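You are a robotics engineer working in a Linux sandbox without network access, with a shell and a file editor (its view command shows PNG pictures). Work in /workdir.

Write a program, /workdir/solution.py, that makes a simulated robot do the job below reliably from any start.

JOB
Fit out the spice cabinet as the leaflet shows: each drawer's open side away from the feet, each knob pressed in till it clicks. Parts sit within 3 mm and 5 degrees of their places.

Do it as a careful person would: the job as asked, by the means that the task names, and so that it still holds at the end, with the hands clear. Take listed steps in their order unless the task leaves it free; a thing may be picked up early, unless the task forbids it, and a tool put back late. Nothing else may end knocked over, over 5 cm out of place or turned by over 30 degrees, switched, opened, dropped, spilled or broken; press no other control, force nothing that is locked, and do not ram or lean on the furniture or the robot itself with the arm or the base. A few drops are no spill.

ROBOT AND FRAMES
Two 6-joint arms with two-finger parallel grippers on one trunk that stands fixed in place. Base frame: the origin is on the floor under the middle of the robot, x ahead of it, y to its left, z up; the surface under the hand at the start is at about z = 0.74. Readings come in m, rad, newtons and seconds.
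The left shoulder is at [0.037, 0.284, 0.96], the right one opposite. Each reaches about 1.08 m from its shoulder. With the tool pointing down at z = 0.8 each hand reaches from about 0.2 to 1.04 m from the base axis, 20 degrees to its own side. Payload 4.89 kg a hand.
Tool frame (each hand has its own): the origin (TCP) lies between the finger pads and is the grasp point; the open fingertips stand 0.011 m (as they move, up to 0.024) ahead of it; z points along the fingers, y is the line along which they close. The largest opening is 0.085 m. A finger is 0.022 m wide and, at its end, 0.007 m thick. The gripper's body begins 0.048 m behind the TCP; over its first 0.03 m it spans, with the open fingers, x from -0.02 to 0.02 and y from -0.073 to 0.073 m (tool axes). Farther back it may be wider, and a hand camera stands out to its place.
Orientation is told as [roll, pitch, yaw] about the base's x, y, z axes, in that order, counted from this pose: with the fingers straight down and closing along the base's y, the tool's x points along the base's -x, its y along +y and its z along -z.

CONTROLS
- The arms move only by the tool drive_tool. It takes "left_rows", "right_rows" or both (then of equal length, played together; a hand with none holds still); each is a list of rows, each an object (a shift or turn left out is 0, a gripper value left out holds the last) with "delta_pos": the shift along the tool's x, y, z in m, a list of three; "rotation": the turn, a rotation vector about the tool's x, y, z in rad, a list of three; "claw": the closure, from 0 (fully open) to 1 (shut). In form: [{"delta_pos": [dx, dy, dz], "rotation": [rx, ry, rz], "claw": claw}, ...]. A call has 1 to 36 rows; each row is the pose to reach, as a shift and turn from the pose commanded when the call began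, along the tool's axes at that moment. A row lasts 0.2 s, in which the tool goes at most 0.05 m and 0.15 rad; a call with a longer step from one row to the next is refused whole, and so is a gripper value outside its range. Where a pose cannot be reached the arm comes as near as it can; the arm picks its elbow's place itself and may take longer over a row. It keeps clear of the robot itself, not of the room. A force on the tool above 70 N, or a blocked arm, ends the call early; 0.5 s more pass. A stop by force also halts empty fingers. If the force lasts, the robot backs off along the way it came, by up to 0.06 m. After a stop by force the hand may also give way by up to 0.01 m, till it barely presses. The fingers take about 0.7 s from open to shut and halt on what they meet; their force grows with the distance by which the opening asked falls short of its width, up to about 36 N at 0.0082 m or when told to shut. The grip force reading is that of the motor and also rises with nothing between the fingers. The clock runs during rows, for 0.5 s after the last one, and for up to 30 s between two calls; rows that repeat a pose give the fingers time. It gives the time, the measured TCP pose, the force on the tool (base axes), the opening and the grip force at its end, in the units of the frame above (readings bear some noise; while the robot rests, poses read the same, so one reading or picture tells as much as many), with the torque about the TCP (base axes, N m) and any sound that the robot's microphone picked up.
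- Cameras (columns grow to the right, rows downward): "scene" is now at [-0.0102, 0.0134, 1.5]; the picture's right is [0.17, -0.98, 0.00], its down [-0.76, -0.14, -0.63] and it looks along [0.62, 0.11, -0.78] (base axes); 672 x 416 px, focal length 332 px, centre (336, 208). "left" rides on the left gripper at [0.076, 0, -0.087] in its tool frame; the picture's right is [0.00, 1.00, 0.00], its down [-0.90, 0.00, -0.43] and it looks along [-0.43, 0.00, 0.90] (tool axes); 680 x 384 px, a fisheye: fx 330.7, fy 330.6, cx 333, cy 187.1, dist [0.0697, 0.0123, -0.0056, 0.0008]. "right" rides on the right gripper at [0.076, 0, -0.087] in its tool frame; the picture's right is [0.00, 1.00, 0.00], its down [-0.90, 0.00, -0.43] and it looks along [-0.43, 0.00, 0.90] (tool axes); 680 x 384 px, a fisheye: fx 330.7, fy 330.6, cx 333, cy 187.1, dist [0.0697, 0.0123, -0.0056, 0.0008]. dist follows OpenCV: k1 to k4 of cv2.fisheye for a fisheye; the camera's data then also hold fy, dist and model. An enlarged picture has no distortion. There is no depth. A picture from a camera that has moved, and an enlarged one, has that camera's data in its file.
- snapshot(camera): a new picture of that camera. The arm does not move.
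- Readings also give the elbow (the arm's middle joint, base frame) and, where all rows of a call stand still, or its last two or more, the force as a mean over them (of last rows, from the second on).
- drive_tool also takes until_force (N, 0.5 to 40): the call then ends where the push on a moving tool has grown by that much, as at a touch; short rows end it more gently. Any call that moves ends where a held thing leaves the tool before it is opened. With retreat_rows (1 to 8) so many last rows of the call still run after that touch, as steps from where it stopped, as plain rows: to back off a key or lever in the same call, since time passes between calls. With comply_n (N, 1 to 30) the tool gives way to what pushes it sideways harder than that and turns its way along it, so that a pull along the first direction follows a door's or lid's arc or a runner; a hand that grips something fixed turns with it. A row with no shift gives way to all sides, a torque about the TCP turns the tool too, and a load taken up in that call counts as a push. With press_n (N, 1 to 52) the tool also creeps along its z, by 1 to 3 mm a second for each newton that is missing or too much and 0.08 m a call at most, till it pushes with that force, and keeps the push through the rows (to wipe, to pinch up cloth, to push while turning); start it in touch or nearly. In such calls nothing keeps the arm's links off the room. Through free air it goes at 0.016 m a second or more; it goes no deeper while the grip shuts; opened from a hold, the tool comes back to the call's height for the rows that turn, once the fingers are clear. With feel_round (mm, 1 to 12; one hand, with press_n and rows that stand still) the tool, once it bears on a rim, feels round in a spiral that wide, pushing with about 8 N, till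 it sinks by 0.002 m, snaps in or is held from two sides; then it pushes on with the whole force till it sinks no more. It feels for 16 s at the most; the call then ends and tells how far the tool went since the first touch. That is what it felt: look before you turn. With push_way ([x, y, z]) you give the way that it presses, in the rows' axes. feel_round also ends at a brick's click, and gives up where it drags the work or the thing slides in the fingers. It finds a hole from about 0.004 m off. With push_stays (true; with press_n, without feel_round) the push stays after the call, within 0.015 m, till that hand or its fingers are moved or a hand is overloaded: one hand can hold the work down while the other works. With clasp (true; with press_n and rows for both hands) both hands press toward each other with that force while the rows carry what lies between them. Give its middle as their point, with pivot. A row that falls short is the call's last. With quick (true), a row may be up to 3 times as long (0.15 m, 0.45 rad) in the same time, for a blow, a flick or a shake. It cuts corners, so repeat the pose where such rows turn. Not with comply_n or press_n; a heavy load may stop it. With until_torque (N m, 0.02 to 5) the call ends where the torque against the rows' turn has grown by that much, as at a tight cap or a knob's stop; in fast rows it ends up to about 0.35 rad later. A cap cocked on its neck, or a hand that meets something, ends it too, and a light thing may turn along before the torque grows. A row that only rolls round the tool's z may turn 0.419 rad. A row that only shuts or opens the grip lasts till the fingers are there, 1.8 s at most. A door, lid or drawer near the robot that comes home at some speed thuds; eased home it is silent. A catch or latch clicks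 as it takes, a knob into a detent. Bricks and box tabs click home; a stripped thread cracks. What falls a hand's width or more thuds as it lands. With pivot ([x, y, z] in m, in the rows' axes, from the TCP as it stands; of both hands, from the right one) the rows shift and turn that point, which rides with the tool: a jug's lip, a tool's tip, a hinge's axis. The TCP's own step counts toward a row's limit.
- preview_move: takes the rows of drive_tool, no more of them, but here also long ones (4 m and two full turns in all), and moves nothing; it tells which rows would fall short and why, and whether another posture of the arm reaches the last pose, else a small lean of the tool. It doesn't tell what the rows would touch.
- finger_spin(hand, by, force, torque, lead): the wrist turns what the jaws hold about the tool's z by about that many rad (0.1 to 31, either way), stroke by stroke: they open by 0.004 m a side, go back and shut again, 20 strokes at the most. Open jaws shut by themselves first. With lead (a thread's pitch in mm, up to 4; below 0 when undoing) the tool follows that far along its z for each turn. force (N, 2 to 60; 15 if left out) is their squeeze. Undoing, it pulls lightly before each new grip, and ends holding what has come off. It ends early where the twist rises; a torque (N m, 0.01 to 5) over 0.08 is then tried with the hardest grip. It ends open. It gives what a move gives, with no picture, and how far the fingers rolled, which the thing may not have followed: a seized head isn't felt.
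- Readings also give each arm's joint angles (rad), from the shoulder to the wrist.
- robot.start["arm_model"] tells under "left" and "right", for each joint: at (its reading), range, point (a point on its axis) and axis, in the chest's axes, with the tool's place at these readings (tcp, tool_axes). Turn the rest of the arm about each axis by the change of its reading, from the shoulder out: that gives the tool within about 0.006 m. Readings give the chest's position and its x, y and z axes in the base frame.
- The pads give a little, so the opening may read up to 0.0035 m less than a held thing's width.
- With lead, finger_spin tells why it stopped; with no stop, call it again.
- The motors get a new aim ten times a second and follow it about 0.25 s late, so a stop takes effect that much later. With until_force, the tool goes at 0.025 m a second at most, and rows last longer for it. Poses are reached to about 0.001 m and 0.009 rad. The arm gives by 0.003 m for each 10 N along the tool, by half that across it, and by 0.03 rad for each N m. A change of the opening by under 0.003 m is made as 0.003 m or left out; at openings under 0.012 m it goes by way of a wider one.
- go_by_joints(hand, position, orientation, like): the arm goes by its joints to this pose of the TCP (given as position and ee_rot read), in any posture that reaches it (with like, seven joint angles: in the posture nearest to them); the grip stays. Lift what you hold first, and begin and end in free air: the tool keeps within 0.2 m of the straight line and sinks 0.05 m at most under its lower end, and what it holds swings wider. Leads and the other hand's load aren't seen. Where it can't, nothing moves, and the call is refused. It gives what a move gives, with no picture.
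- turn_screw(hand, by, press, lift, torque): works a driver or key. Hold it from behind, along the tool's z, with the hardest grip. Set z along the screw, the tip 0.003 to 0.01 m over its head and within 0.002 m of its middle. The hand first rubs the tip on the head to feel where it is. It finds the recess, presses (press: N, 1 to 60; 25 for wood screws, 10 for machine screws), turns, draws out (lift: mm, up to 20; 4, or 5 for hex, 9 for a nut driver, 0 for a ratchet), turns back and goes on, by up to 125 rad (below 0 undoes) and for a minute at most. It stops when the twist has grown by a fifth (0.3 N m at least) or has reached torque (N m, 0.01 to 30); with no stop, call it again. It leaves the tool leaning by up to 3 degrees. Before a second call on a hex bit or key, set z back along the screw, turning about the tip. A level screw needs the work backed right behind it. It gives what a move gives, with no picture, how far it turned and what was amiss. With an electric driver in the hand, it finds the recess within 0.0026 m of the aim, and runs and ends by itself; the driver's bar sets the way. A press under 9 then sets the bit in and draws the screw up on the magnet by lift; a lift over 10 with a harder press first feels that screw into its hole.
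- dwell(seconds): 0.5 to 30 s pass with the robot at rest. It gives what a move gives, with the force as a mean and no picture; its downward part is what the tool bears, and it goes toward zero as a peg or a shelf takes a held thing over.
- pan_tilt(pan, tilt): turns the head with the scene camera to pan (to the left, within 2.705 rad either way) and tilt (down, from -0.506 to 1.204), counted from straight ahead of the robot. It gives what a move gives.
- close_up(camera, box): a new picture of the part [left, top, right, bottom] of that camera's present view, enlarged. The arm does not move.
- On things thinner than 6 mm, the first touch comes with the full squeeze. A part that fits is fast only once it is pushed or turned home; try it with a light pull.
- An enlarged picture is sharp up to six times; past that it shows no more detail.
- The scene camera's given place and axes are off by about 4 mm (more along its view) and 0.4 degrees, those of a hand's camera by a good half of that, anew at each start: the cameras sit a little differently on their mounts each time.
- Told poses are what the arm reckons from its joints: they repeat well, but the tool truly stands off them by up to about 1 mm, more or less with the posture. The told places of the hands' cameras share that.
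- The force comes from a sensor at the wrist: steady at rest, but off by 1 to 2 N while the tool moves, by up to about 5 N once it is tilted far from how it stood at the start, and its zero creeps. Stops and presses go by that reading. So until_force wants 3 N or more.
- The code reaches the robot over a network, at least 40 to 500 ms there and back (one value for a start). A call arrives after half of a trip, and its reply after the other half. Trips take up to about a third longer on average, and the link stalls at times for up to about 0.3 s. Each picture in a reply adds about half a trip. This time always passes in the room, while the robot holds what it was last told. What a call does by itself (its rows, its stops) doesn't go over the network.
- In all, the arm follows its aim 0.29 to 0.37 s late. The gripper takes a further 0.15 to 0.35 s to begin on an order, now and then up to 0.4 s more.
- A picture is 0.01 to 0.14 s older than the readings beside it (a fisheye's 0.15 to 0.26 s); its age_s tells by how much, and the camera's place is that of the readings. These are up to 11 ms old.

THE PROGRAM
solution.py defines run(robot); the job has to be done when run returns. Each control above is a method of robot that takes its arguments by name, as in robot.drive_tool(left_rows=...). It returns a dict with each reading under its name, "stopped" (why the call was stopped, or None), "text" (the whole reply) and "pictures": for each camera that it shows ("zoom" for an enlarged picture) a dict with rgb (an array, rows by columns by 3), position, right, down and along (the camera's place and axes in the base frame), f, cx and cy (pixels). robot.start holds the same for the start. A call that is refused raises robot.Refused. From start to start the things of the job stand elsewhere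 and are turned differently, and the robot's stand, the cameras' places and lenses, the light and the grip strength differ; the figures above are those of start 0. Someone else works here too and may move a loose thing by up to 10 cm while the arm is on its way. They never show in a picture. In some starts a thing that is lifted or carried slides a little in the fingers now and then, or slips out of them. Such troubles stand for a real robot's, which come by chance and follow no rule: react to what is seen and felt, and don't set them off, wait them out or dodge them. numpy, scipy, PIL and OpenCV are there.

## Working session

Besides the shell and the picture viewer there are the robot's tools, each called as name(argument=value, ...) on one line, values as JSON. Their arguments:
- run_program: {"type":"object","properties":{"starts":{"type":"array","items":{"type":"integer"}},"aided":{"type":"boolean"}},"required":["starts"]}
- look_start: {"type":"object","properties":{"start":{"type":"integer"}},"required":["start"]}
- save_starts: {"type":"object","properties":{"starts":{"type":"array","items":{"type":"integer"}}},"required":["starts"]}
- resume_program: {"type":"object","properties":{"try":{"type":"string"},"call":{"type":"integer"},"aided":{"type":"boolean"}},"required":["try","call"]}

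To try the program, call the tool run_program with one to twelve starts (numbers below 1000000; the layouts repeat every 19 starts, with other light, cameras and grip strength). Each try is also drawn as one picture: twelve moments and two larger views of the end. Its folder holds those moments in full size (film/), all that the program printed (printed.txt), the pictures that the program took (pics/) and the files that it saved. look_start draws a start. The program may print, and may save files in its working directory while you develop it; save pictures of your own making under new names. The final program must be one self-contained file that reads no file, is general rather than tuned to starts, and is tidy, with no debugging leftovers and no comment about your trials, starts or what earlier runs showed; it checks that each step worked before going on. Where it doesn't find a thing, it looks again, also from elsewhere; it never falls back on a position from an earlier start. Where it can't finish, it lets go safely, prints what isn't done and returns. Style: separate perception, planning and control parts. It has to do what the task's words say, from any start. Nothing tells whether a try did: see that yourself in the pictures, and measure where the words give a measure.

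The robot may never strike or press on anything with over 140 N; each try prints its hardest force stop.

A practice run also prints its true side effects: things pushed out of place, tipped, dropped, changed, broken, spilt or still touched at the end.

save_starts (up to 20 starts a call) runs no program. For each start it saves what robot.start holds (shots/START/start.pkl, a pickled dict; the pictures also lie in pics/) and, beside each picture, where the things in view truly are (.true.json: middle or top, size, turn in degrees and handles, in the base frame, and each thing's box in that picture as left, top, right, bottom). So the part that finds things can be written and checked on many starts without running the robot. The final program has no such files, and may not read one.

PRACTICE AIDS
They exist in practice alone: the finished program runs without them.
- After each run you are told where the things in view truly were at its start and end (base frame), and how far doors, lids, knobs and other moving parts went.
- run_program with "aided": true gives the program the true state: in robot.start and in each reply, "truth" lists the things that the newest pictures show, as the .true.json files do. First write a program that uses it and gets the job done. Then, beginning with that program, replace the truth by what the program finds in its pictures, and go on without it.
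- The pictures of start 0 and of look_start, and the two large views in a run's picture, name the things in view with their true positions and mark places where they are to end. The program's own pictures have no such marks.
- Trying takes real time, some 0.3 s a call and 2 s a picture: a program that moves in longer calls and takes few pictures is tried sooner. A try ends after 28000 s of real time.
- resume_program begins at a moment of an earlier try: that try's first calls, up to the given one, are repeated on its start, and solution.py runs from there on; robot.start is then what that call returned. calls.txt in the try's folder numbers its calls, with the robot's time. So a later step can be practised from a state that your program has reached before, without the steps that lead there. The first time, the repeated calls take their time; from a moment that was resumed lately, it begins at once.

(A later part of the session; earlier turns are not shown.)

```bash
cd /workdir && ls -la . src && cat build.sh && cat src/a_geometry.py
```

```text
.:
total 164
drwxr-xr-x  8 agent agent  4096 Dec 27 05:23 .
drwxr-xr-x 22 root  root   4096 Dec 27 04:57 ..
-rw-r--r--  1 agent agent   998 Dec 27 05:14 body.py
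-rwxr-xr-x  1 agent agent   132 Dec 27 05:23 build.sh
-rw-r--r--  1 agent agent  1528 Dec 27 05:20 col.py
-rw-r--r--  1 agent agent 39623 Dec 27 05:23 core.py
-rw-r--r--  1 agent agent     0 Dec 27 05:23 dbg.py
-rw-r--r--  1 agent agent  1496 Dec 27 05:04 dev.py
-rw-r--r--  1 agent agent  2370 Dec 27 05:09 fit0.py
-rw-r--r--  1 agent agent  2521 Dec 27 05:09 fit1.py
-rw-r--r--  1 agent agent  1413 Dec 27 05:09 fit2.py
-rw-r--r--  1 agent agent  1692 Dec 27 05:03 lib0.py
-rw-r--r--  1 agent agent  2593 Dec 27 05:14 meas1.py
-rw-r--r--  1 agent agent  2068 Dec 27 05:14 meas2.py
-rw-r--r--  1 agent agent  1486 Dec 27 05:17 meas3.py
-rw-r--r--  1 agent agent   624 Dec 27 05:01 mont.py
drwxr-xr-x  2 agent agent  4096 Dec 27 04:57 pics
drwxr-xr-x 12 agent agent  4096 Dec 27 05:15 runs
drwxr-xr-x 21 agent agent  4096 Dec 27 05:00 shots
-rw-r--r--  1 agent agent 39623 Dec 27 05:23 solution.py
drwxr-xr-x  2 agent agent  4096 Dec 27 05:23 src
drwxr-xr-x  3 agent agent  4096 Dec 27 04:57 start0
-rw-r--r--  1 agent agent   828 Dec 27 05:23 t_cal.py
drwxr-xr-x  2 agent agent  4096 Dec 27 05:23 tmp

src:
total 48
drwxr-xr-x 2 agent agent  4096 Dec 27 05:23 .
drwxr-xr-x 8 agent agent  4096 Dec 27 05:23 ..
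-rw-r--r-- 1 agent agent  3899 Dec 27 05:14 a_geometry.py
-rw-r--r-- 1 agent agent 16128 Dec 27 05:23 b_models.py
-rw-r--r-- 1 agent agent 19596 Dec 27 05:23 c_perception.py
#!/bin/bash
cd /workdir; cat src/[a-z]_*.py > core.py; cp core.py solution.py
if [ -n "$1" ]; then cat dbg.py $1 >> solution.py; fi
"""Fit out the spice cabinet: shelves, partitions, drawers and knobs, in the leaflet's order.

The file has five parts: geometry and part models, perception, planning, control, and the job.
Poses are 4 x 4 matrices; lengths are in metres unless they are multiplied by MM.
"""
import itertools

import cv2
import numpy as np
from scipy.spatial.transform import Rotation

# ======================================================================================
# Geometry
# ======================================================================================

MM = 0.001
DEG = np.pi / 180
UP = np.array([0.0, 0.0, 1.0])
HANDS = ("left", "right")


def pose(position=(0, 0, 0), axes=None):
    matrix = np.eye(4)
    matrix[:3, 3] = position
    if axes is not None:
        matrix[:3, :3] = axes
    return matrix


def shift(x=0.0, y=0.0, z=0.0):
    return pose((x, y, z))


def turn(x=0.0, y=0.0, z=0.0):
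    """A pose that only turns, by a rotation vector."""
    return pose(axes=Rotation.from_rotvec([x, y, z]).as_matrix())


def inverse(frame):
    return np.linalg.inv(frame)


def apply(frame, points):
    """Points of a frame in its parent's coordinates; frames may be stacked."""
    points = np.asarray(points, float)
    if frame.ndim == 2:
        return points @ frame[:3, :3].T + frame[:3, 3]
    return points @ np.swapaxes(frame[:, :3, :3], 1, 2) + frame[:, None, :3, 3]


def unit(vectors):
    vectors = np.asarray(vectors, float)
    return vectors / np.maximum(np.linalg.norm(vectors, axis=-1, keepdims=True), 1e-12)


def rotation_vector(axes):
    return Rotation.from_matrix(axes[:3, :3]).as_rotvec()


def nudged(frame, step, about=None):
    """The frame shifted by step[:3] and turned by step[3:] about a point (its origin)."""
    about = frame[:3, 3] if about is None else about
    return pose(about + step[:3]) @ turn(*step[3:]) @ pose(-about) @ frame


def difference(first, second):
    """Distance and angle between two poses."""
    return (np.linalg.norm(first[:3, 3] - second[:3, 3]),
            np.linalg.norm(rotation_vector(first @ inverse(second))))


def heading(frame):
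    return np.arctan2(frame[1, 0], frame[0, 0])


def tilt(frame):
    """Angle between a frame's z and the vertical."""
    return np.arccos(np.clip(frame[2, 2], -1, 1))


def swing(start, end):
    """Rotation vector of the shortest turn from one unit vector to another."""
    axis = np.cross(start, end)
    if np.linalg.norm(axis) < 1e-9:
        axis = np.cross(start, np.eye(3)[np.argmin(np.abs(start))])
    return unit(axis) * np.arccos(np.clip(start @ end, -1, 1))


def frame_along(position, z_axis):
    """Some frame at a position with the given z axis."""
    return pose(position) @ turn(*swing(UP, unit(z_axis)))


def box(x, y, z):
    """Low and high corner of a box from its three spans in millimetres."""
    return np.sort(np.array([x, y, z], float), axis=1).T * MM


def box_corners(corners):
    return np.array(list(itertools.product(*corners.T)))


def box_distance(points, boxes):
    """Signed distance of points from the nearest of some boxes, all in one frame."""
    nearest = np.inf
    for low, high in boxes:
        beyond = np.maximum(low - points, points - high)
        outside = np.sqrt(np.square(np.maximum(beyond, 0)).sum(-1))
        nearest = np.minimum(nearest, outside + np.minimum(beyond.max(-1), 0))
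    return nearest


def sight_blocked(eye, points, boxes):
    """Whether a box lies between the eye and each point, all in one frame."""
    ray = points - eye
    ray = np.where(np.abs(ray) < 1e-12, 1e-12, ray)
    blocked = np.zeros(ray.shape[:-1], bool)
    for low, high in boxes:
        first, second = (low - eye) / ray, (high - eye) / ray
        enters = np.minimum(first, second).max(-1)
        leaves = np.maximum(first, second).min(-1)
        blocked |= (enters < leaves) & (enters < 1) & (leaves > 0)
    return blocked
```

```bash
cd /workdir && cat src/b_models.py
```

```text
# ======================================================================================
# Models of the parts and of the hand (sizes in millimetres)
# ======================================================================================

TABLE_HEIGHT = 0.74
MAT_THICKNESS = 9 * MM
CARCASS_DEPTH = 76 * MM
OTHER, RED, WOOD, BLUE, WHITE, GREY, DARK = range(7)


def box_edges(corners, bevel, faces="xXyYzZ"):
    """Edges of a box that border one of the named faces (capitals are the high sides)."""
    edges = []
    for (first, high1), (second, high2) in itertools.combinations(
            itertools.product(range(3), (0, 1)), 2):
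        named = ("xX", "yY", "zZ")[first][high1] in faces or ("xX", "yY", "zZ")[second][high2] in faces
        if first == second or not named:
            continue
        ends = corners.copy()
        ends[:, first], ends[:, second] = corners[high1, first], corners[high2, second]
        edges.append((ends[0], ends[1], np.eye(3)[first] * (2 * high1 - 1),
                      np.eye(3)[second] * (2 * high2 - 1), bevel * MM))
    return edges


def top_outline(corners_xy, height, bevel):
    """Edges of a level face along a path that has the face on its left."""
    points = np.array([(x, y, height) for x, y in corners_xy], float) * MM
    return [(start, end, UP, unit(np.cross(end - start, UP)), bevel * MM)
            for start, end in zip(points, points[1:])]


def notched(start, end, notches, width, depth):
    """Path from start toward end with notches to its left, at offsets from its middle."""
    start, end = np.array(start, float), np.array(end, float)
    along = unit(end - start)
    left = np.array([-along[1], along[0]])
    path = [start]
    for offset in sorted(notches):
        middle = (start + end) / 2 + offset * along
        path += [middle + side * along * width / 2 + deep * left * depth
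                 for side, deep in ((-1, 0), (-1, 1), (1, 1), (1, 0))]
    return path


def ring(radius, height, count, outward=1):
    """Short edges round a circle in a level face."""
    angles = np.linspace(0, 2 * np.pi, count + 1)[::outward]
    return top_outline(np.c_[np.cos(angles), np.sin(angles)] * radius, height, 0.0)


class Shape:
    """A rigid thing made of coloured boxes, with the edges that show in a picture."""

    def __init__(self, name, blocks, edges, spacing, spins=(0,), walls=None):
        self.name = name
        self.boxes = np.array([corners for corners, _ in blocks])
        self.walls = self.boxes if walls is None else np.array(walls)
        self.colour = blocks[0][1]
        self.spins = [turn(z=spin * DEG) for spin in spins]
        self.corners = np.concatenate([box_corners(corners) for corners in self.boxes])
        self.middle = (self.corners.min(0) + self.corners.max(0)) / 2
        self.radius = np.linalg.norm(self.corners - self.middle, axis=1).max()
        self._sample_surface(blocks, spacing * MM)
        self._sample_edges(edges, spacing * MM / 3)

    def _sample_surface(self, blocks, spacing):
        rows = []
        for (corners, colour), axis, high in itertools.product(blocks, range(3), (0, 1)):
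            size = corners[1] - corners[0]
            counts = np.maximum(np.round(size / spacing), 1).astype(int)
            counts[axis] = 1
            cells = (np.indices(counts).reshape(3, -1).T + 0.5) / counts
            cells[:, axis] = high
            normal = np.eye(3)[axis] * (2 * high - 1)
            area = np.prod(np.delete(size / counts, axis))
            rows += [(*point, *normal, area, colour) for point in corners[0] + cells * size
                     if box_distance(point + 0.1 * MM * normal, self.boxes) > 0]
        rows = np.array(rows)
        self.points, self.normals = rows[:, :3], rows[:, 3:6]
        self.areas, self.colours = rows[:, 6], rows[:, 7].astype(int)

    def _sample_edges(self, edges, spacing):
        rows = []
        for start, end, first, second, bevel in edges:
            length = np.linalg.norm(end - start)
            count = max(1, int(round(length / spacing)))
            margin = min(1.5 * MM, 0.3 * length) / length
            for share in margin + (1 - 2 * margin) * (np.arange(count) + 0.5) / count:
                axis_point = start + share * (end - start) - bevel * (first + second)
                rows.append((*axis_point, *unit(end - start), *first, *second, bevel))
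        self.edges = np.array(rows)

    def hides(self, eye, points):
        return sight_blocked(eye, points, self.walls)

    def outline(self, eye):
        """Edge points seen from the eye, their directions and how unsharp each one is."""
        centres, directions, first, second, bevel = np.split(self.edges, [3, 6, 9, 12], axis=1)
        sight = unit(eye - centres)
        faces_seen = ((first * sight).sum(1) > 0).astype(int) + ((second * sight).sum(1) > 0)
        between = unit(first + second)
        grazing = unit(np.cross(directions, sight))
        grazing *= np.sign((grazing * between).sum(1))[:, None]
        crease = (faces_seen == 2)[:, None]
        points = centres + bevel * np.where(crease, between, grazing)
        lifted = centres + bevel * (first + second) + 0.2 * MM * between
        seen = (faces_seen > 0) & ~self.hides(eye, lifted)
        return points[seen], directions[seen], (bevel * np.where(crease, 0.5, 0.1))[seen, 0]


class Knob(Shape):
    """A turned knob; its origin is under the collar and z runs from the peg to the head."""

    PROFILE = np.array([(0, -8), (2, -8), (2.9, -7), (2.9, 0), (7.5, 0), (7.5, 2), (4.9, 5.2),
                        (5.5, 8.2), (10.5, 11.4), (10.5, 19.1), (9.1, 20.2), (5.2, 21.6),
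                        (0, 22.1)]) * MM
    GRIP_HEIGHT = 15.3 * MM

    def __init__(self):
        super().__init__("knob", [(box((-10, 10), (-10, 10), (0, 22)), WHITE),
                                  (box((-3, 3), (-3, 3), (-8, 0)), WOOD)], [], 4)
        steps = np.diff(self.PROFILE, axis=0)
        self.slopes = unit(steps[:, ::-1] * [1, -1])
        self.corners = np.concatenate([self._circle(*vertex, 12) for vertex in self.PROFILE[[1, 4, 8, 9, 11]]])
        rows = []
        for start, step, slope in zip(self.PROFILE, steps, self.slopes):
            bands = int(np.ceil(np.linalg.norm(step) / (3 * MM)))
            for radius, height in start + step * (np.arange(bands)[:, None] + 0.5) / bands:
                count = max(4, int(radius / (0.8 * MM)))
                area = 2 * np.pi * radius * np.linalg.norm(step) / (bands * count)
                rows += [(*point, *normal, area, WHITE if height >= 0 else WOOD) for point, normal
                         in zip(self._circle(radius, height, count), self._circle(*slope, count))]
        rows = np.array(rows)
        self.points, self.normals = rows[:, :3], rows[:, 3:6]
        self.areas, self.colours = rows[:, 6], rows[:, 7].astype(int)

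    @staticmethod
    def _circle(radius, height, count, start=0.0):
        angles = start + np.arange(count) * 2 * np.pi / count
        return np.c_[radius * np.cos(angles), radius * np.sin(angles), np.full(count, height)]

    def hides(self, eye, points):
        heights = self.PROFILE[1:, 1] + np.arange(len(self.PROFILE) - 1) * 1e-9
        marched = points[..., None, :] + (unit(eye - points)[..., None, :]
                                          * np.arange(1, 26, 2)[:, None] * MM)
        allowed = np.interp(marched[..., 2], heights, self.PROFILE[1:, 0], left=0, right=0)
        return (np.hypot(marched[..., 0], marched[..., 1]) < allowed - 0.05 * MM).any(-1)

    def outline(self, eye):
        bearing, distance = np.arctan2(eye[1], eye[0]), np.hypot(eye[0], eye[1])
        points, directions = [], []
        for start, end, (outward, upward) in zip(self.PROFILE, self.PROFILE[1:], self.slopes):
            count = int(np.linalg.norm(end - start) / (0.7 * MM))
            cosine = (start[0] - upward * (eye[2] - start[1]) / max(outward, 1e-6)) / distance
            if abs(cosine) < 1 and count:
                for angle in bearing + np.array([-1, 1]) * np.arccos(cosine):
                    low, high = self._circle(*start, 1, angle), self._circle(*end, 1, angle)
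                    points.append(low + (high - low) * (np.arange(count)[:, None] + 1) / (count + 1))
                    directions.append(np.repeat(unit(high - low), count, axis=0))
        for vertex, before, after in zip(self.PROFILE[1:-1], self.slopes, self.slopes[1:]):
            if before[0] * after[1] - before[1] * after[0] > 0:
                count = int(vertex[0] / (0.2 * MM))
                circle = self._circle(*vertex, count)
                facing = [(self._circle(*slope, count) * (eye - circle)).sum(1) > 0
                          for slope in (before, after)]
                rim = circle[facing[0] != facing[1]]
                points.append(rim)
                directions.append(unit(np.cross(UP, rim)))
        points, directions = np.concatenate(points), np.concatenate(directions)
        seen = ~self.hides(eye, points)
        return points[seen], directions[seen], np.zeros(seen.sum())


def make_carcass():
    """Origin in the middle of the rim; x runs from the feet to the cornice."""
    blocks = [box((-91, 91), (-106, 106), (-76, -70)), box((-91, -79), (-106, 106), (-70, 0)),
              box((79, 91), (-106, 106), (-70, 0)), box((-79, 79), (93, 106), (-70, 0)),
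              box((-79, 79), (-106, -93), (-70, 0)), box((91, 105), (-117, 117), (-76, 10)),
              box((-103, -91), (74, 98), (-72, -2)), box((-103, -91), (-98, -74), (-72, -2))]
    inside = (notched((79, 93), (79, -93), (-32, 32), 6.8, 3)
              + notched((79, -93), (-79, -93), (-28, 28), 10.8, 4) + [(-79, -93)]
              + notched((-79, 93), (79, 93), (-28, 28), 10.8, 4) + [(79, 93)])
    outside = [(90, 106), (-91, 106), (-91, -106), (90, -106)]
    edges = top_outline(inside, 0, 0.5) + top_outline(outside, 0, 0.5)
    walls = [corners - [[0, 0, 0], [0, 0, 0.3 * MM]] for corners in blocks]
    return Shape("carcass", [(corners, RED) for corners in blocks], edges, 14,
                 spins=(0, 90, 180, 270), walls=walls)


def make_shelf(name, toward_cornice, toward_feet):
    """Origin in the middle; x runs through the thickness, toward the cornice."""
    solid = box((-5, 5), (-96.6, 96.6), (-35, 35))
    path = (notched((5, -96.6), (5, 96.6), toward_cornice, 6.8, 3) + [(5, 96.6)]
            + notched((-5, 96.6), (-5, -96.6), toward_feet, 6.8, 3) + [(-5, -96.6), (5, -96.6)])
    edges = top_outline(path, 35, 0.5)
    edges += [edge for edge in box_edges(solid, 0.5, "zyY") if min(edge[0][2], edge[1][2]) < 0]
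    return Shape(name, [(solid, RED)], edges, 9, spins=(0, 180),
                 walls=[solid - [[0, 0, 0], [0, 0, 0.3 * MM]]])


def make_partition():
    solid = box((-25.6, 25.6), (-3, 3), (-35, 35))
    return Shape("partition", [(solid, RED)], box_edges(solid, 1.3), 6)


def make_drawer(name, width):
    """Origin at the knob's hole in the front; x points to the open side."""
    half = width / 2
    front = box((-25.4, 25.4), (-half - 1.8, half + 1.8), (-9, 0))
    body = box((-22.4, 22.4), (-half, half), (-77, -9))
    sides = [box((-22.4, 22.4), (side * (half - 4), side * half), (-77, -9)) for side in (-1, 1)]
    back = box((-22.4, 22.4), (-half, half), (-77, -72))
    bottom = box((-22.4, -18.4), (-half, half), (-77, -9))
    edges = box_edges(front, 1.1) + ring(3.4, -0.3, 14, outward=-1)
    for start, end, first, second, _ in box_edges(body, 0):
        if min(start[2], end[2]) < -10 * MM:
            edges.append((start, end, first, second, (0.4 if start[2] != end[2] else 3.0) * MM))
    across, ahead = np.eye(3)[1], np.eye(3)[0]
    for side in (-1, 1):
        ends = np.array([(22.4, side * (half - 4), z) for z in (-72, -9)]) * MM
        edges.append((*ends, ahead, -side * across, 0.4 * MM))
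    edges.append((*np.array([(22.4, side * (half - 4), -72) for side in (-1, 1)]) * MM,
                  ahead, UP, 0.4 * MM))
    return Shape(name, [(front, BLUE), (body, WOOD)], edges, 8 + width / 40,
                 spins=(0, 180, 90, 270) if width < 70 else (0, 180),
                 walls=[front - [[0, 0, 0], [0, 0, 0.5 * MM]], back, bottom] + sides)


def make_slab(name, colour, size, spacing):
    """A plain board with its origin in the middle of its top face."""
    solid = box((-size[0] / 2, size[0] / 2), (-size[1] / 2, size[1] / 2), (-size[2], 0))
    return Shape(name, [(solid, colour)], box_edges(solid, 0.2, "Z"), spacing)


CARCASS = make_carcass()
LOWER_SHELF = make_shelf("one-groove shelf", (0,), ())
UPPER_SHELF = make_shelf("three-groove shelf", (-32, 32), (0,))
PARTITION = make_partition()
SMALL_DRAWER = make_drawer("small drawer", 56.8)
MEDIUM_DRAWER = make_drawer("medium drawer", 88.8)
LONG_DRAWER = make_drawer("long drawer", 184.8)
KNOB = Knob()
MAT = make_slab("mat", GREY, (340, 810, 9), 40)
RACK = make_slab("rack", WOOD, (22, 255, 10), 10)
LEAFLET = make_slab("leaflet", WHITE, (297, 420, 3), 25)
LEAFLET_SLOPE = 68 * DEG
SHELVES = (LOWER_SHELF, UPPER_SHELF)
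DRAWERS = (SMALL_DRAWER, MEDIUM_DRAWER, LONG_DRAWER)

# The blocks on the mat that keep a board standing, in that board's frame.
HOLDERS = {shape: np.array([box((-13, 13), (side * 65, side * 76), (-35, -24)) for side in (-1, 1)])
           for shape in SHELVES}
HOLDERS[PARTITION] = np.array([box((side * 10, side * 22), (-11, 11), (-35, -24)) for side in (-1, 1)])

# The leaflet's layout, in the carcass's frame.
SHELF_PLACES = [(LOWER_SHELF, shift(-28 * MM, 0, -35 * MM)), (UPPER_SHELF, shift(28 * MM, 0, -35 * MM))]
PARTITION_PLACES = [(PARTITION, shift(x * MM, y * MM, -35 * MM)) for x, y in ((0, 0), (56, -32), (56, 32))]
DRAWER_PLACES = [(shape, shift(x * MM, y * MM, 9 * MM)) for shape, x, y in (
    (LONG_DRAWER, -56, 0), (SMALL_DRAWER, 56, -64), (SMALL_DRAWER, 56, 64), (SMALL_DRAWER, 56, 0),
    (MEDIUM_DRAWER, 0, -48), (MEDIUM_DRAWER, 0, 48))]

FULL_OPENING = 0.085
CAMERA_ON_TOOL = pose((0.076, 0, -0.087), np.array([(0, 1, 0), (-0.9028, 0, -0.43), (-0.43, 0, 0.9028)]).T)


def fingertip(gap):
    """How far the fingertips stand ahead of the TCP; the fingers swing forward as they shut."""
    return min(0.024, np.sqrt(0.0571 ** 2 - (0.0376 - (FULL_OPENING - gap) / 2) ** 2) - 0.032)


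def finger_boxes(gap):
    """Boxes round the pads, fingers and knuckles, in the tool's frame."""
    inner, tip = gap / 2 / MM, fingertip(gap) / MM
    return np.array([box((-wide, wide), (side * (inner + near), side * (inner + far)), (tip - back, tip - front))
                     for side in (-1, 1) for wide, near, far, front, back in (
                         (11.5, 0, 7, 0, 38), (11.5, 0, 14, 5, 45), (20, -2, 33, 40, 62), (20, -20, 50, 58, 110))])


def hand_spheres(gap):
    """Spheres that cover the hand, in the tool's frame: x, y, z, radius, and 1 on the pads."""
    inner, tip = gap / 2 / MM, fingertip(gap) / MM
    spheres = []
    for side in (-1, 1):
        spheres += [(x, side * (inner + y), tip, 0, 1) for x in (-10.5, -5, 0, 5, 10.5) for y in (0, 6.5)]
        spheres += [(x, side * (inner + 3.3), tip - z, 3.3, 1) for x in (-8.3, 0, 8.3) for z in (3.3, 10, 18, 26, 34)]
        spheres += [(x, side * (inner + 9.5), tip - z, 4.2, 1) for x in (-7.5, 0, 7.5) for z in (10, 18, 27, 36)]
        knuckle = np.array([inner + 25, tip - 50])
        elbow = np.array([55 + 0.25 * inner, -67 - 0.62 * inner])
        joint, root = np.array([inner + 8, tip - 46]), np.array([13, -77])
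        for share in (0, 0.33, 0.67, 1):
            y, z = knuckle + share * (elbow - knuckle)
            spheres += [(x, side * y, z, 8.5, 0) for x in (-7, 7)]
        for share in (0, 0.3, 0.6):
            y, z = joint + share * (root - joint)
            spheres += [(x, side * y, z, 7, 0) for x in (-13.5, 0, 13.5)]
        spheres += [(0, side * 12, -69, 21, 0), (0, side * 26, -84, 20, 0)]
        spheres += [(x, side * 9, z, 13, 0) for x, z in ((-49, -89), (-49, -107), (76, -95), (84, -91), (86, -102))]
    spheres += [(0, 0, z, 41, 0) for z in (-118, -145, -172, -200)] + [(50, 0, -115, 12, 0), (65, 0, -108, 12, 0)]
    return np.array(spheres) * [MM, MM, MM, MM, 1]
```

```bash
cd /workdir && cat src/c_perception.py
```

```text
# ======================================================================================
# Perception
# ======================================================================================

RANDOM = np.random.default_rng(0)


class Thing:
    """A shape at a pose; boxes, if given, stand in for the shape as an obstacle."""

    def __init__(self, shape, frame, boxes=None):
        self.shape, self.frame = shape, frame
        self.boxes = shape.boxes if boxes is None else boxes

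    @property
    def middle(self):
        return apply(self.frame, self.shape.middle)

    def distance(self, points):
        return box_distance(apply(inverse(self.frame), points), self.boxes)

    def blocks(self, eye, points):
        back = inverse(self.frame)
        return sight_blocked(apply(back, eye), apply(back, points), self.boxes)


def chroma(rgb):
    """Logarithms of red over green and of green over blue."""
    return -np.diff(np.log(rgb.astype(np.float32) + 4), axis=-1)


class Mount:
    """What has been learnt of one camera: how it sits in its mount, and the colour of grey."""

    def __init__(self):
        self.error = np.zeros(6)
        self.grey = np.array([-0.02, 0.1])


class View:
    """An undistorted picture, with the tool's pose and opening if a hand carries the camera."""

    def __init__(self, picture, mount, tool=None, gap=None):
        self.rgb, self.mount, self.tool, self.gap = picture["rgb"], mount, tool, gap
        axes = np.stack([picture[name] for name in ("right", "down", "along")], axis=1)
        self.told = pose(picture["position"], Rotation.from_matrix(axes).as_matrix())
        self.focal = picture["f"]
        self.centre = np.array([picture["cx"], picture["cy"]]) - 0.5
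        self.size = np.array(self.rgb.shape[1::-1])
        self.correction = np.eye(4)
        smooth = cv2.GaussianBlur(self.rgb.astype(np.float32), (0, 0), 0.9)
        red, green, blue = cv2.split(np.log(smooth + 14))
        self.contrast = cv2.merge([green, 2 * (red - green), 1.4 * (green - blue)])
        self._labels = None

    @property
    def camera(self):
        axes = self.told[:3, :3]
        step = np.r_[axes @ self.mount.error[:3], axes @ self.mount.error[3:]]
        return self.correction @ nudged(self.told, step)

    @property
    def eye(self):
        return self.camera[:3, 3]

    def project(self, points):
        camera = self.camera
        local = (points - camera[:3, 3]) @ camera[:3, :3]
        depth = np.maximum(local[..., 2], 1e-6)
        return self.centre + self.focal * local[..., :2] / depth[..., None], depth

    def rays(self, pixels):
        flat = (np.asarray(pixels, float) - self.centre) / self.focal
        return unit(np.concatenate([flat, np.ones(flat.shape[:-1] + (1,))], -1)) @ self.camera[:3, :3].T

    def on_level(self, pixels, height):
        """Where the rays of some pixels meet a level plane."""
        rays, eye = self.rays(pixels), self.eye
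        return eye + rays * (height - eye[2]) / np.minimum(rays[..., 2:], -1e-3)

    def inside(self, pixels, margin=0):
        return ((pixels >= margin) & (pixels <= self.size - 1 - margin)).all(-1)

    def hidden(self, points, things=()):
        """Whether the hand's own fingers or one of the things is in front of each point."""
        eye = self.eye
        blocked = np.zeros(points.shape[:-1], bool)
        if self.tool is not None:
            back = inverse(self.correction @ self.tool)
            fingers = finger_boxes(self.gap) + np.array([[-1], [1]]) * [0.7 * MM, 0.3 * MM, 0.7 * MM]
            blocked |= sight_blocked(apply(back, eye), apply(back, points), fingers)
        short = points + unit(eye - points) * 1.5 * MM
        for thing in things:
            blocked |= thing.blocks(eye, short)
        return blocked

    @property
    def labels(self):
        """The colour class of each pixel."""
        if self._labels is None:
            smooth = cv2.GaussianBlur(self.rgb.astype(np.float32), (0, 0), 1.3)
            redness, yellowness = np.moveaxis(chroma(smooth) - self.mount.grey, -1, 0)
            labels = np.full(redness.shape, OTHER, np.uint8)
            labels[(np.abs(redness - 0.03) < 0.15) & (np.abs(yellowness) < 0.19)] = GREY
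            labels[(redness > 0.16) & (yellowness > 0.2)] = WOOD
            labels[(redness > 0.36 + 0.12 * yellowness) & (yellowness > 0.1)] = RED
            labels[(redness < -0.2) & (yellowness < -0.06)] = BLUE
            labels[(labels == GREY) & self._stands_out(smooth[..., 0], labels == GREY)] = WHITE
            labels[(smooth.max(-1) < 26) & (labels != BLUE)] = DARK
            self._labels = labels
        return self._labels

    def _stands_out(self, brightness, neutral):
        """Neutral patches of a knob's size that are brighter than what lies round them."""
        distance = (self.eye[2] - TABLE_HEIGHT) / max(0.5, -self.camera[2, 2])
        shrink = min(1.0, distance / self.focal / (1.5 * MM))
        small = cv2.resize(np.where(neutral, brightness, 0.7 * brightness), None, fx=shrink, fy=shrink,
                           interpolation=cv2.INTER_AREA)
        width = int(32 * MM * self.focal * shrink / distance) | 1
        disc = cv2.getStructuringElement(cv2.MORPH_ELLIPSE, (width, width))
        ground = cv2.morphologyEx(small, cv2.MORPH_OPEN, disc)
        return brightness > 1.3 * cv2.resize(ground, tuple(self.size)) + 4


# ---- Fitting a shape's edges ----------------------------------------------------------

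class EdgeProbe:
    """The contrast across each edge point that a view should show of a shape at a pose."""

    def __init__(self, view, shape, frame, reach, things=()):
        eye = view.eye
        points, directions, self.blur = shape.outline(apply(inverse(frame), eye))
        points, directions = apply(frame, points), directions @ frame[:3, :3].T
        pixels, depth = view.project(points)
        slant = np.linalg.norm(np.cross(directions, unit(points - eye)), axis=1)
        keep = view.inside(pixels, 5) & (slant > 0.25) & ~view.hidden(points, things)
        self.points, directions, pixels, self.blur = points[keep], directions[keep], pixels[keep], self.blur[keep]
        self.across = unit(np.cross(directions, self.points - eye))
        self.pixel = np.median(depth[keep]) / view.focal if keep.any() else MM
        reach = max(reach, 2.5 * self.pixel)
        count = int(min(np.ceil(reach / (0.5 * self.pixel)), 60))
        self.offsets = np.linspace(-reach, reach, 2 * count + 1)
        self.strength = np.zeros((len(self.points), len(self.offsets)))
        if keep.any():
            self._measure(view, pixels, directions, 0.5 * max(2 * self.pixel, reach / count))

    def _measure(self, view, pixels, directions, half_step):
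        along = unit(view.project(self.points + 0.1 * MM * directions)[0] - pixels)
        sideways = (view.project(self.points + 0.1 * MM * self.across)[0] - pixels) / (0.1 * MM)

        def sample(offsets):
            line = pixels[:, None] + sideways[:, None] * offsets[None, :, None]
            return sum(cv2.remap(view.contrast, (line + along[:, None] * run).astype(np.float32), None,
                                 cv2.INTER_LINEAR, borderMode=cv2.BORDER_REPLICATE)
                       for run in (-3, -1.5, 0, 1.5, 3)) / 5

        self.strength = np.linalg.norm(sample(self.offsets + half_step) - sample(self.offsets - half_step), axis=2)

    def jacobian(self, about):
        """How far each point moves across its edge for a shift and a turn about a point."""
        return np.c_[self.across, np.cross(self.points - about, self.across)]

    def peaks(self):
        """Offset to the picture's edge at each point, and whether there is one."""
        strength, rows = self.strength, np.arange(len(self.points))
        is_peak = (strength[:, 1:-1] >= strength[:, :-2]) & (strength[:, 1:-1] > strength[:, 2:])
        nearness = np.exp(-0.7 * (self.offsets[1:-1] / self.offsets[-1]) ** 2)
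        merit = strength[:, 1:-1] * nearness * is_peak
        best = merit.argmax(1) + 1
        before, peak, after = (strength[rows, best + step] for step in (-1, 0, 1))
        fraction = np.clip(0.5 * (before - after) / np.minimum(before - 2 * peak + after, -1e-9), -1, 1)
        return (self.offsets[best] + fraction * (self.offsets[1] - self.offsets[0]),
                merit[rows, best - 1] > 0.045)

    def agreement(self):
        """Whether the picture has an edge right at each point."""
        offsets, found = self.peaks()
        return found & (np.abs(offsets) < 0.25 * MM + 0.8 * self.pixel + self.blur)


def robust_step(jacobian, offsets, scatter, spread, away, cutoff):
    """Least-squares step that ignores stray edges and stays near a prior that lies `away` back."""
    step = np.zeros(jacobian.shape[1])
    prior = np.diag(1 / np.square(spread))
    for _ in range(6):
        weights = 1 / (1 + ((offsets - jacobian @ step) / cutoff) ** 2) / (3 * scatter) ** 2
        weighted = jacobian.T * weights
        step = np.linalg.solve(weighted @ jacobian + prior, weighted @ offsets - prior @ away)
    return step


def snap(shape, frame, views, spread, things=()):
    """Search all round a pose for the one whose edges lie on the strongest contrast."""
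    reach = min(2.5 * (max(spread[:3]) + 0.5 * shape.radius * max(spread[3:])), 30 * MM)
    about = apply(frame, shape.middle)
    probes = [EdgeProbe(view, shape, frame, reach, things) for view in views]
    steps = np.zeros((1, 6))
    for scale in (1, 0.45, 0.2, 0.1):
        trials = steps[RANDOM.integers(len(steps), size=1500)] + RANDOM.normal(size=(1500, 6)) * spread * scale
        steps = np.r_[steps, trials]
        scores = np.zeros(len(steps))
        for probe in probes:
            if len(probe.points):
                pitch = probe.offsets[1] - probe.offsets[0]
                width = 2 * int(0.12 * reach * scale / pitch) + 1
                merit = cv2.dilate(np.tanh(probe.strength / 0.2).astype(np.float32), np.ones((1, width)))
                merit = cv2.blur(merit, (width, 1))
                index = np.round((steps @ probe.jacobian(about).T - probe.offsets[0]) / pitch).astype(int)
                scores += merit[np.arange(len(merit)), index.clip(0, merit.shape[1] - 1)].sum(1)
        steps = steps[np.argsort(-scores)[:25]]
    return nudged(frame, steps[0], about)


def spreads(position, angle):
    """Expected errors of a pose along and about the base's axes, from millimetres and degrees."""
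    return np.maximum(np.r_[np.broadcast_to(position, 3) * MM, np.broadcast_to(angle, 3) * DEG], 1e-7)


def fit(shape, frame, views, spread, things=(), search=True):
    """Pose near the given one at which the shape's edges meet those in the views."""
    start, about = frame, apply(frame, shape.middle)
    if search:
        frame = snap(shape, frame, views, spread, things)
    for reach in np.array([2.0, 1.4, 1.0, 0.7, 0.7]) * MM:
        centre = apply(frame, shape.middle)
        rows = []
        for view in views:
            probe = EdgeProbe(view, shape, frame, reach, things)
            offsets, found = probe.peaks()
            scatter = 0.04 * MM + 0.25 * probe.pixel + 0.5 * probe.blur
            rows.append(np.c_[probe.jacobian(centre), offsets, scatter][found])
        rows = np.concatenate(rows)
        away = np.r_[centre - about, rotation_vector(frame @ inverse(start))]
        step = robust_step(rows[:, :6], rows[:, 6], rows[:, 7], spread, away, reach / 4 + rows[:, 7])
        frame = nudged(frame, step, centre)
    return frame


def support(shape, frame, views, things=()):
    """Share of the shape's visible edges that the views show at this pose."""
    agreed = np.concatenate([EdgeProbe(view, shape, frame, 1.2 * MM, things).agreement() for view in views])
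    return agreed.sum() / max(len(agreed), 30)


def calibrate(views, carcass, carcass_spread, mount_spread):
    """Fit a camera's mount and the carcass's pose to views from several sides; return that pose."""
    mount, start = views[0].mount, carcass
    rough = [fit(CARCASS, carcass, [view], spreads(5, (0.3, 0.3, 0.7))) for view in views]
    spread = np.r_[carcass_spread, mount_spread]
    for round_, reach in enumerate(np.array([1.0, 2.0, 1.4, 1.0, 0.8, 0.8]) * MM):
        rows = []
        for view, own in zip(views, rough):
            seen_at = own if round_ == 0 else carcass
            probe = EdgeProbe(view, CARCASS, seen_at, reach)
            offsets, found = probe.peaks()
            offsets += ((probe.points - apply(carcass @ inverse(seen_at), probe.points)) * probe.across).sum(1)
            by_camera = -probe.jacobian(view.eye) @ np.kron(np.eye(2), view.told[:3, :3])
            scatter = 0.1 * MM + 0.25 * probe.pixel + 0.5 * probe.blur
            rows.append(np.c_[probe.jacobian(carcass[:3, 3]), by_camera, offsets, scatter][found])
        rows = np.concatenate(rows)
        away = np.r_[carcass[:3, 3] - start[:3, 3], rotation_vector(carcass @ inverse(start)), mount.error]
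        cutoff = 2 * MM if round_ == 0 else reach / 3 + rows[:, 13]
        step = robust_step(rows[:, :12], rows[:, 12], rows[:, 13], spread, away, cutoff)
        carcass = nudged(carcass, step[:6])
        mount.error = mount.error + step[6:]
    return carcass


def learn_grey(view, carcass):
    """Take the camera's colour cast from the mat round the carcass."""
    angles = np.linspace(0, 2 * np.pi, 200)
    around = np.concatenate([np.c_[np.cos(angles), np.sin(angles), 0 * angles] * radius for radius in (0.15, 0.18)])
    pixels = view.project(apply(carcass, around - CARCASS_DEPTH * UP))[0]
    column, row = pixels[view.inside(pixels)].astype(int).T
    colours = cv2.blur(view.rgb, (5, 5))[row, column]
    tints = chroma(colours)
    neutral = (np.abs(tints - view.mount.grey).max(1) < 0.2) & (colours.min(1) > 35)
    if neutral.sum() > 15:
        view.mount.grey = np.median(tints[neutral], axis=0)


# ---- Finding a shape by its colours ---------------------------------------------------

def colour_merits(view, shape, near, things):
    """Half-size maps of how well each pixel speaks for each colour class of a shape near a point."""
    labels = view.labels[::2, ::2]
    coarse = np.stack(np.meshgrid(*(np.arange(2, size, 6) for size in view.size)), -1)
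    rays, eye = view.rays(coarse), view.eye

    def enlarged(mask):
        return cv2.resize(mask.astype(np.uint8), labels.shape[::-1], interpolation=cv2.INTER_NEAREST) > 0

    in_front = view.hidden(eye + rays * max(0.02, np.linalg.norm(near - eye) - min(shape.radius, 0.03)), things)
    merits = np.zeros((DARK,) + labels.shape, np.float32)
    for colour in set(shape.colours):
        alike = [thing for thing in things if thing.shape.colour == colour or thing.shape is LEAFLET]
        explained = enlarged(view.hidden(eye + 2 * rays, alike))
        reward = 0.3 if colour == WOOD != shape.colour else np.where(explained, 0.3, 1.0)
        merit = np.where(labels == colour, reward, -1.0)
        merit[(labels == DARK) | enlarged(in_front)] = 0
        if colour == WHITE:
            merit[(labels == GREY) & (merit < 0)] = -0.5
        merits[colour] = cv2.GaussianBlur(merit.astype(np.float32), (0, 0), 1.0)
    return merits


def colour_scores(shape, frames, views, merits):
    """How well the shape's surface, at each of many poses, covers pixels of its colours."""
    scores = np.zeros(len(frames))
    points = apply(frames, shape.points)
    for view, merit in zip(views, merits):
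        eyes = np.einsum("nji,nj->ni", frames[:, :3, :3], view.eye - frames[:, :3, 3])[:, None]
        facing = np.maximum((unit(eyes - shape.points) * shape.normals).sum(-1), 0)
        if len(set(shape.colours)) > 1:
            facing *= ~sight_blocked(eyes, shape.points + 0.5 * MM * shape.normals,
                                     shape.boxes[:1] if shape is KNOB else shape.boxes
                                     ) | (shape is KNOB) & (shape.colours == WHITE)
        pixels, depth = view.project(points)
        column, row = np.moveaxis(np.clip(pixels, 0, view.size - 2).astype(int) // 2, -1, 0)
        nearness = (np.linalg.norm(view.eye - points.mean((0, 1))) / depth.clip(0.05)) ** 2
        scores += (merit[shape.colours, row, column] * view.inside(pixels) * facing * nearness) @ shape.areas
    return scores / len(views)


def rested(shape, frames, low, high):
    """The poses moved up or down, as little as may be, till the shape's foot is between two heights."""
    foot = apply(frames, shape.corners)[..., 2].min(1)
    frames = frames.copy()
    frames[:, 2, 3] += np.clip(foot, low, high) - foot
    return frames


def guesses(shape, near, scatter, count, attitudes=None):
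    """Random poses round a point: turned any way, or any way about the vertical from given attitudes."""
    frames = np.tile(np.eye(4), (count, 1, 1))
    if attitudes is None:
        frames[:, :3, :3] = Rotation.from_quat(RANDOM.normal(size=(count, 4))).as_matrix()
    else:
        spins = Rotation.from_rotvec(np.outer(RANDOM.uniform(-np.pi, np.pi, count), UP)).as_matrix()
        frames[:, :3, :3] = spins @ np.array(attitudes)[RANDOM.integers(len(attitudes), size=count), :3, :3]
    anchor = shape.boxes[0].mean(0)
    frames[:, :3, 3] = near + RANDOM.normal(size=(count, 3)) * scatter - frames[:, :3, :3] @ anchor
    return frames


def same_pose(shape, first, second, tolerance):
    """Whether two poses put the shape's main block in the same room, however it is turned over."""
    corners = box_corners(shape.boxes[0]) if shape is not KNOB else np.outer([-8 * MM, 22 * MM], UP)
    corners = np.r_[corners, [shape.middle]]
    gaps = np.linalg.norm(apply(first, corners)[:, None] - apply(second, corners), axis=-1)
    return gaps.min(1).max() < tolerance


def colour_search(shape, frames, views, things, heights, spread, keep=3):
    """Improve the best of many poses by ever smaller random steps; return the best distinct ones."""
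    near = apply(frames, shape.boxes[:1].mean(1)).mean((0, 1))
    merits = [colour_merits(view, shape, near, things) for view in views]

    def scored(trials):
        trials = rested(shape, trials, *heights)
        scores = np.concatenate([colour_scores(shape, part, views, merits)
                                 for part in np.array_split(trials, 1 + len(trials) // 500)])
        return trials, scores

    frames, scores = scored(frames)
    for lines, tries, scale in ((100, 8, 1), (50, 10, 0.7), (25, 14, 0.5), (25, 10, 0.35), (12, 20, 0.2), (12, 20, 0.12)):
        order = np.argsort(-scores)[:lines]
        frames, scores = frames[order], scores[order]
        steps = RANDOM.normal(size=(len(frames) * tries, 6)) * spread * scale
        trials = np.repeat(frames, tries, axis=0)
        anchors = apply(trials, shape.boxes[:1].mean(1))[:, 0]
        turns = Rotation.from_rotvec(steps[:, 3:]).as_matrix()
        trials[:, :3, 3] = anchors + steps[:, :3] + np.einsum("nij,nj->ni", turns, trials[:, :3, 3] - anchors)
        trials[:, :3, :3] = turns @ trials[:, :3, :3]
        trials, trial_scores = scored(trials)
        best = trial_scores.reshape(-1, tries).argmax(1) + np.arange(len(frames)) * tries
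        better = trial_scores[best] > scores
        frames[better], scores[better] = trials[best[better]], trial_scores[best[better]]
    distinct = []
    for index in np.argsort(-scores):
        if len(distinct) < keep and not any(
                same_pose(shape, frames[index], frames[other], 0.12 * shape.radius + 2 * MM) for other in distinct):
            distinct.append(index)
    return [(frames[index], scores[index]) for index in distinct]
```

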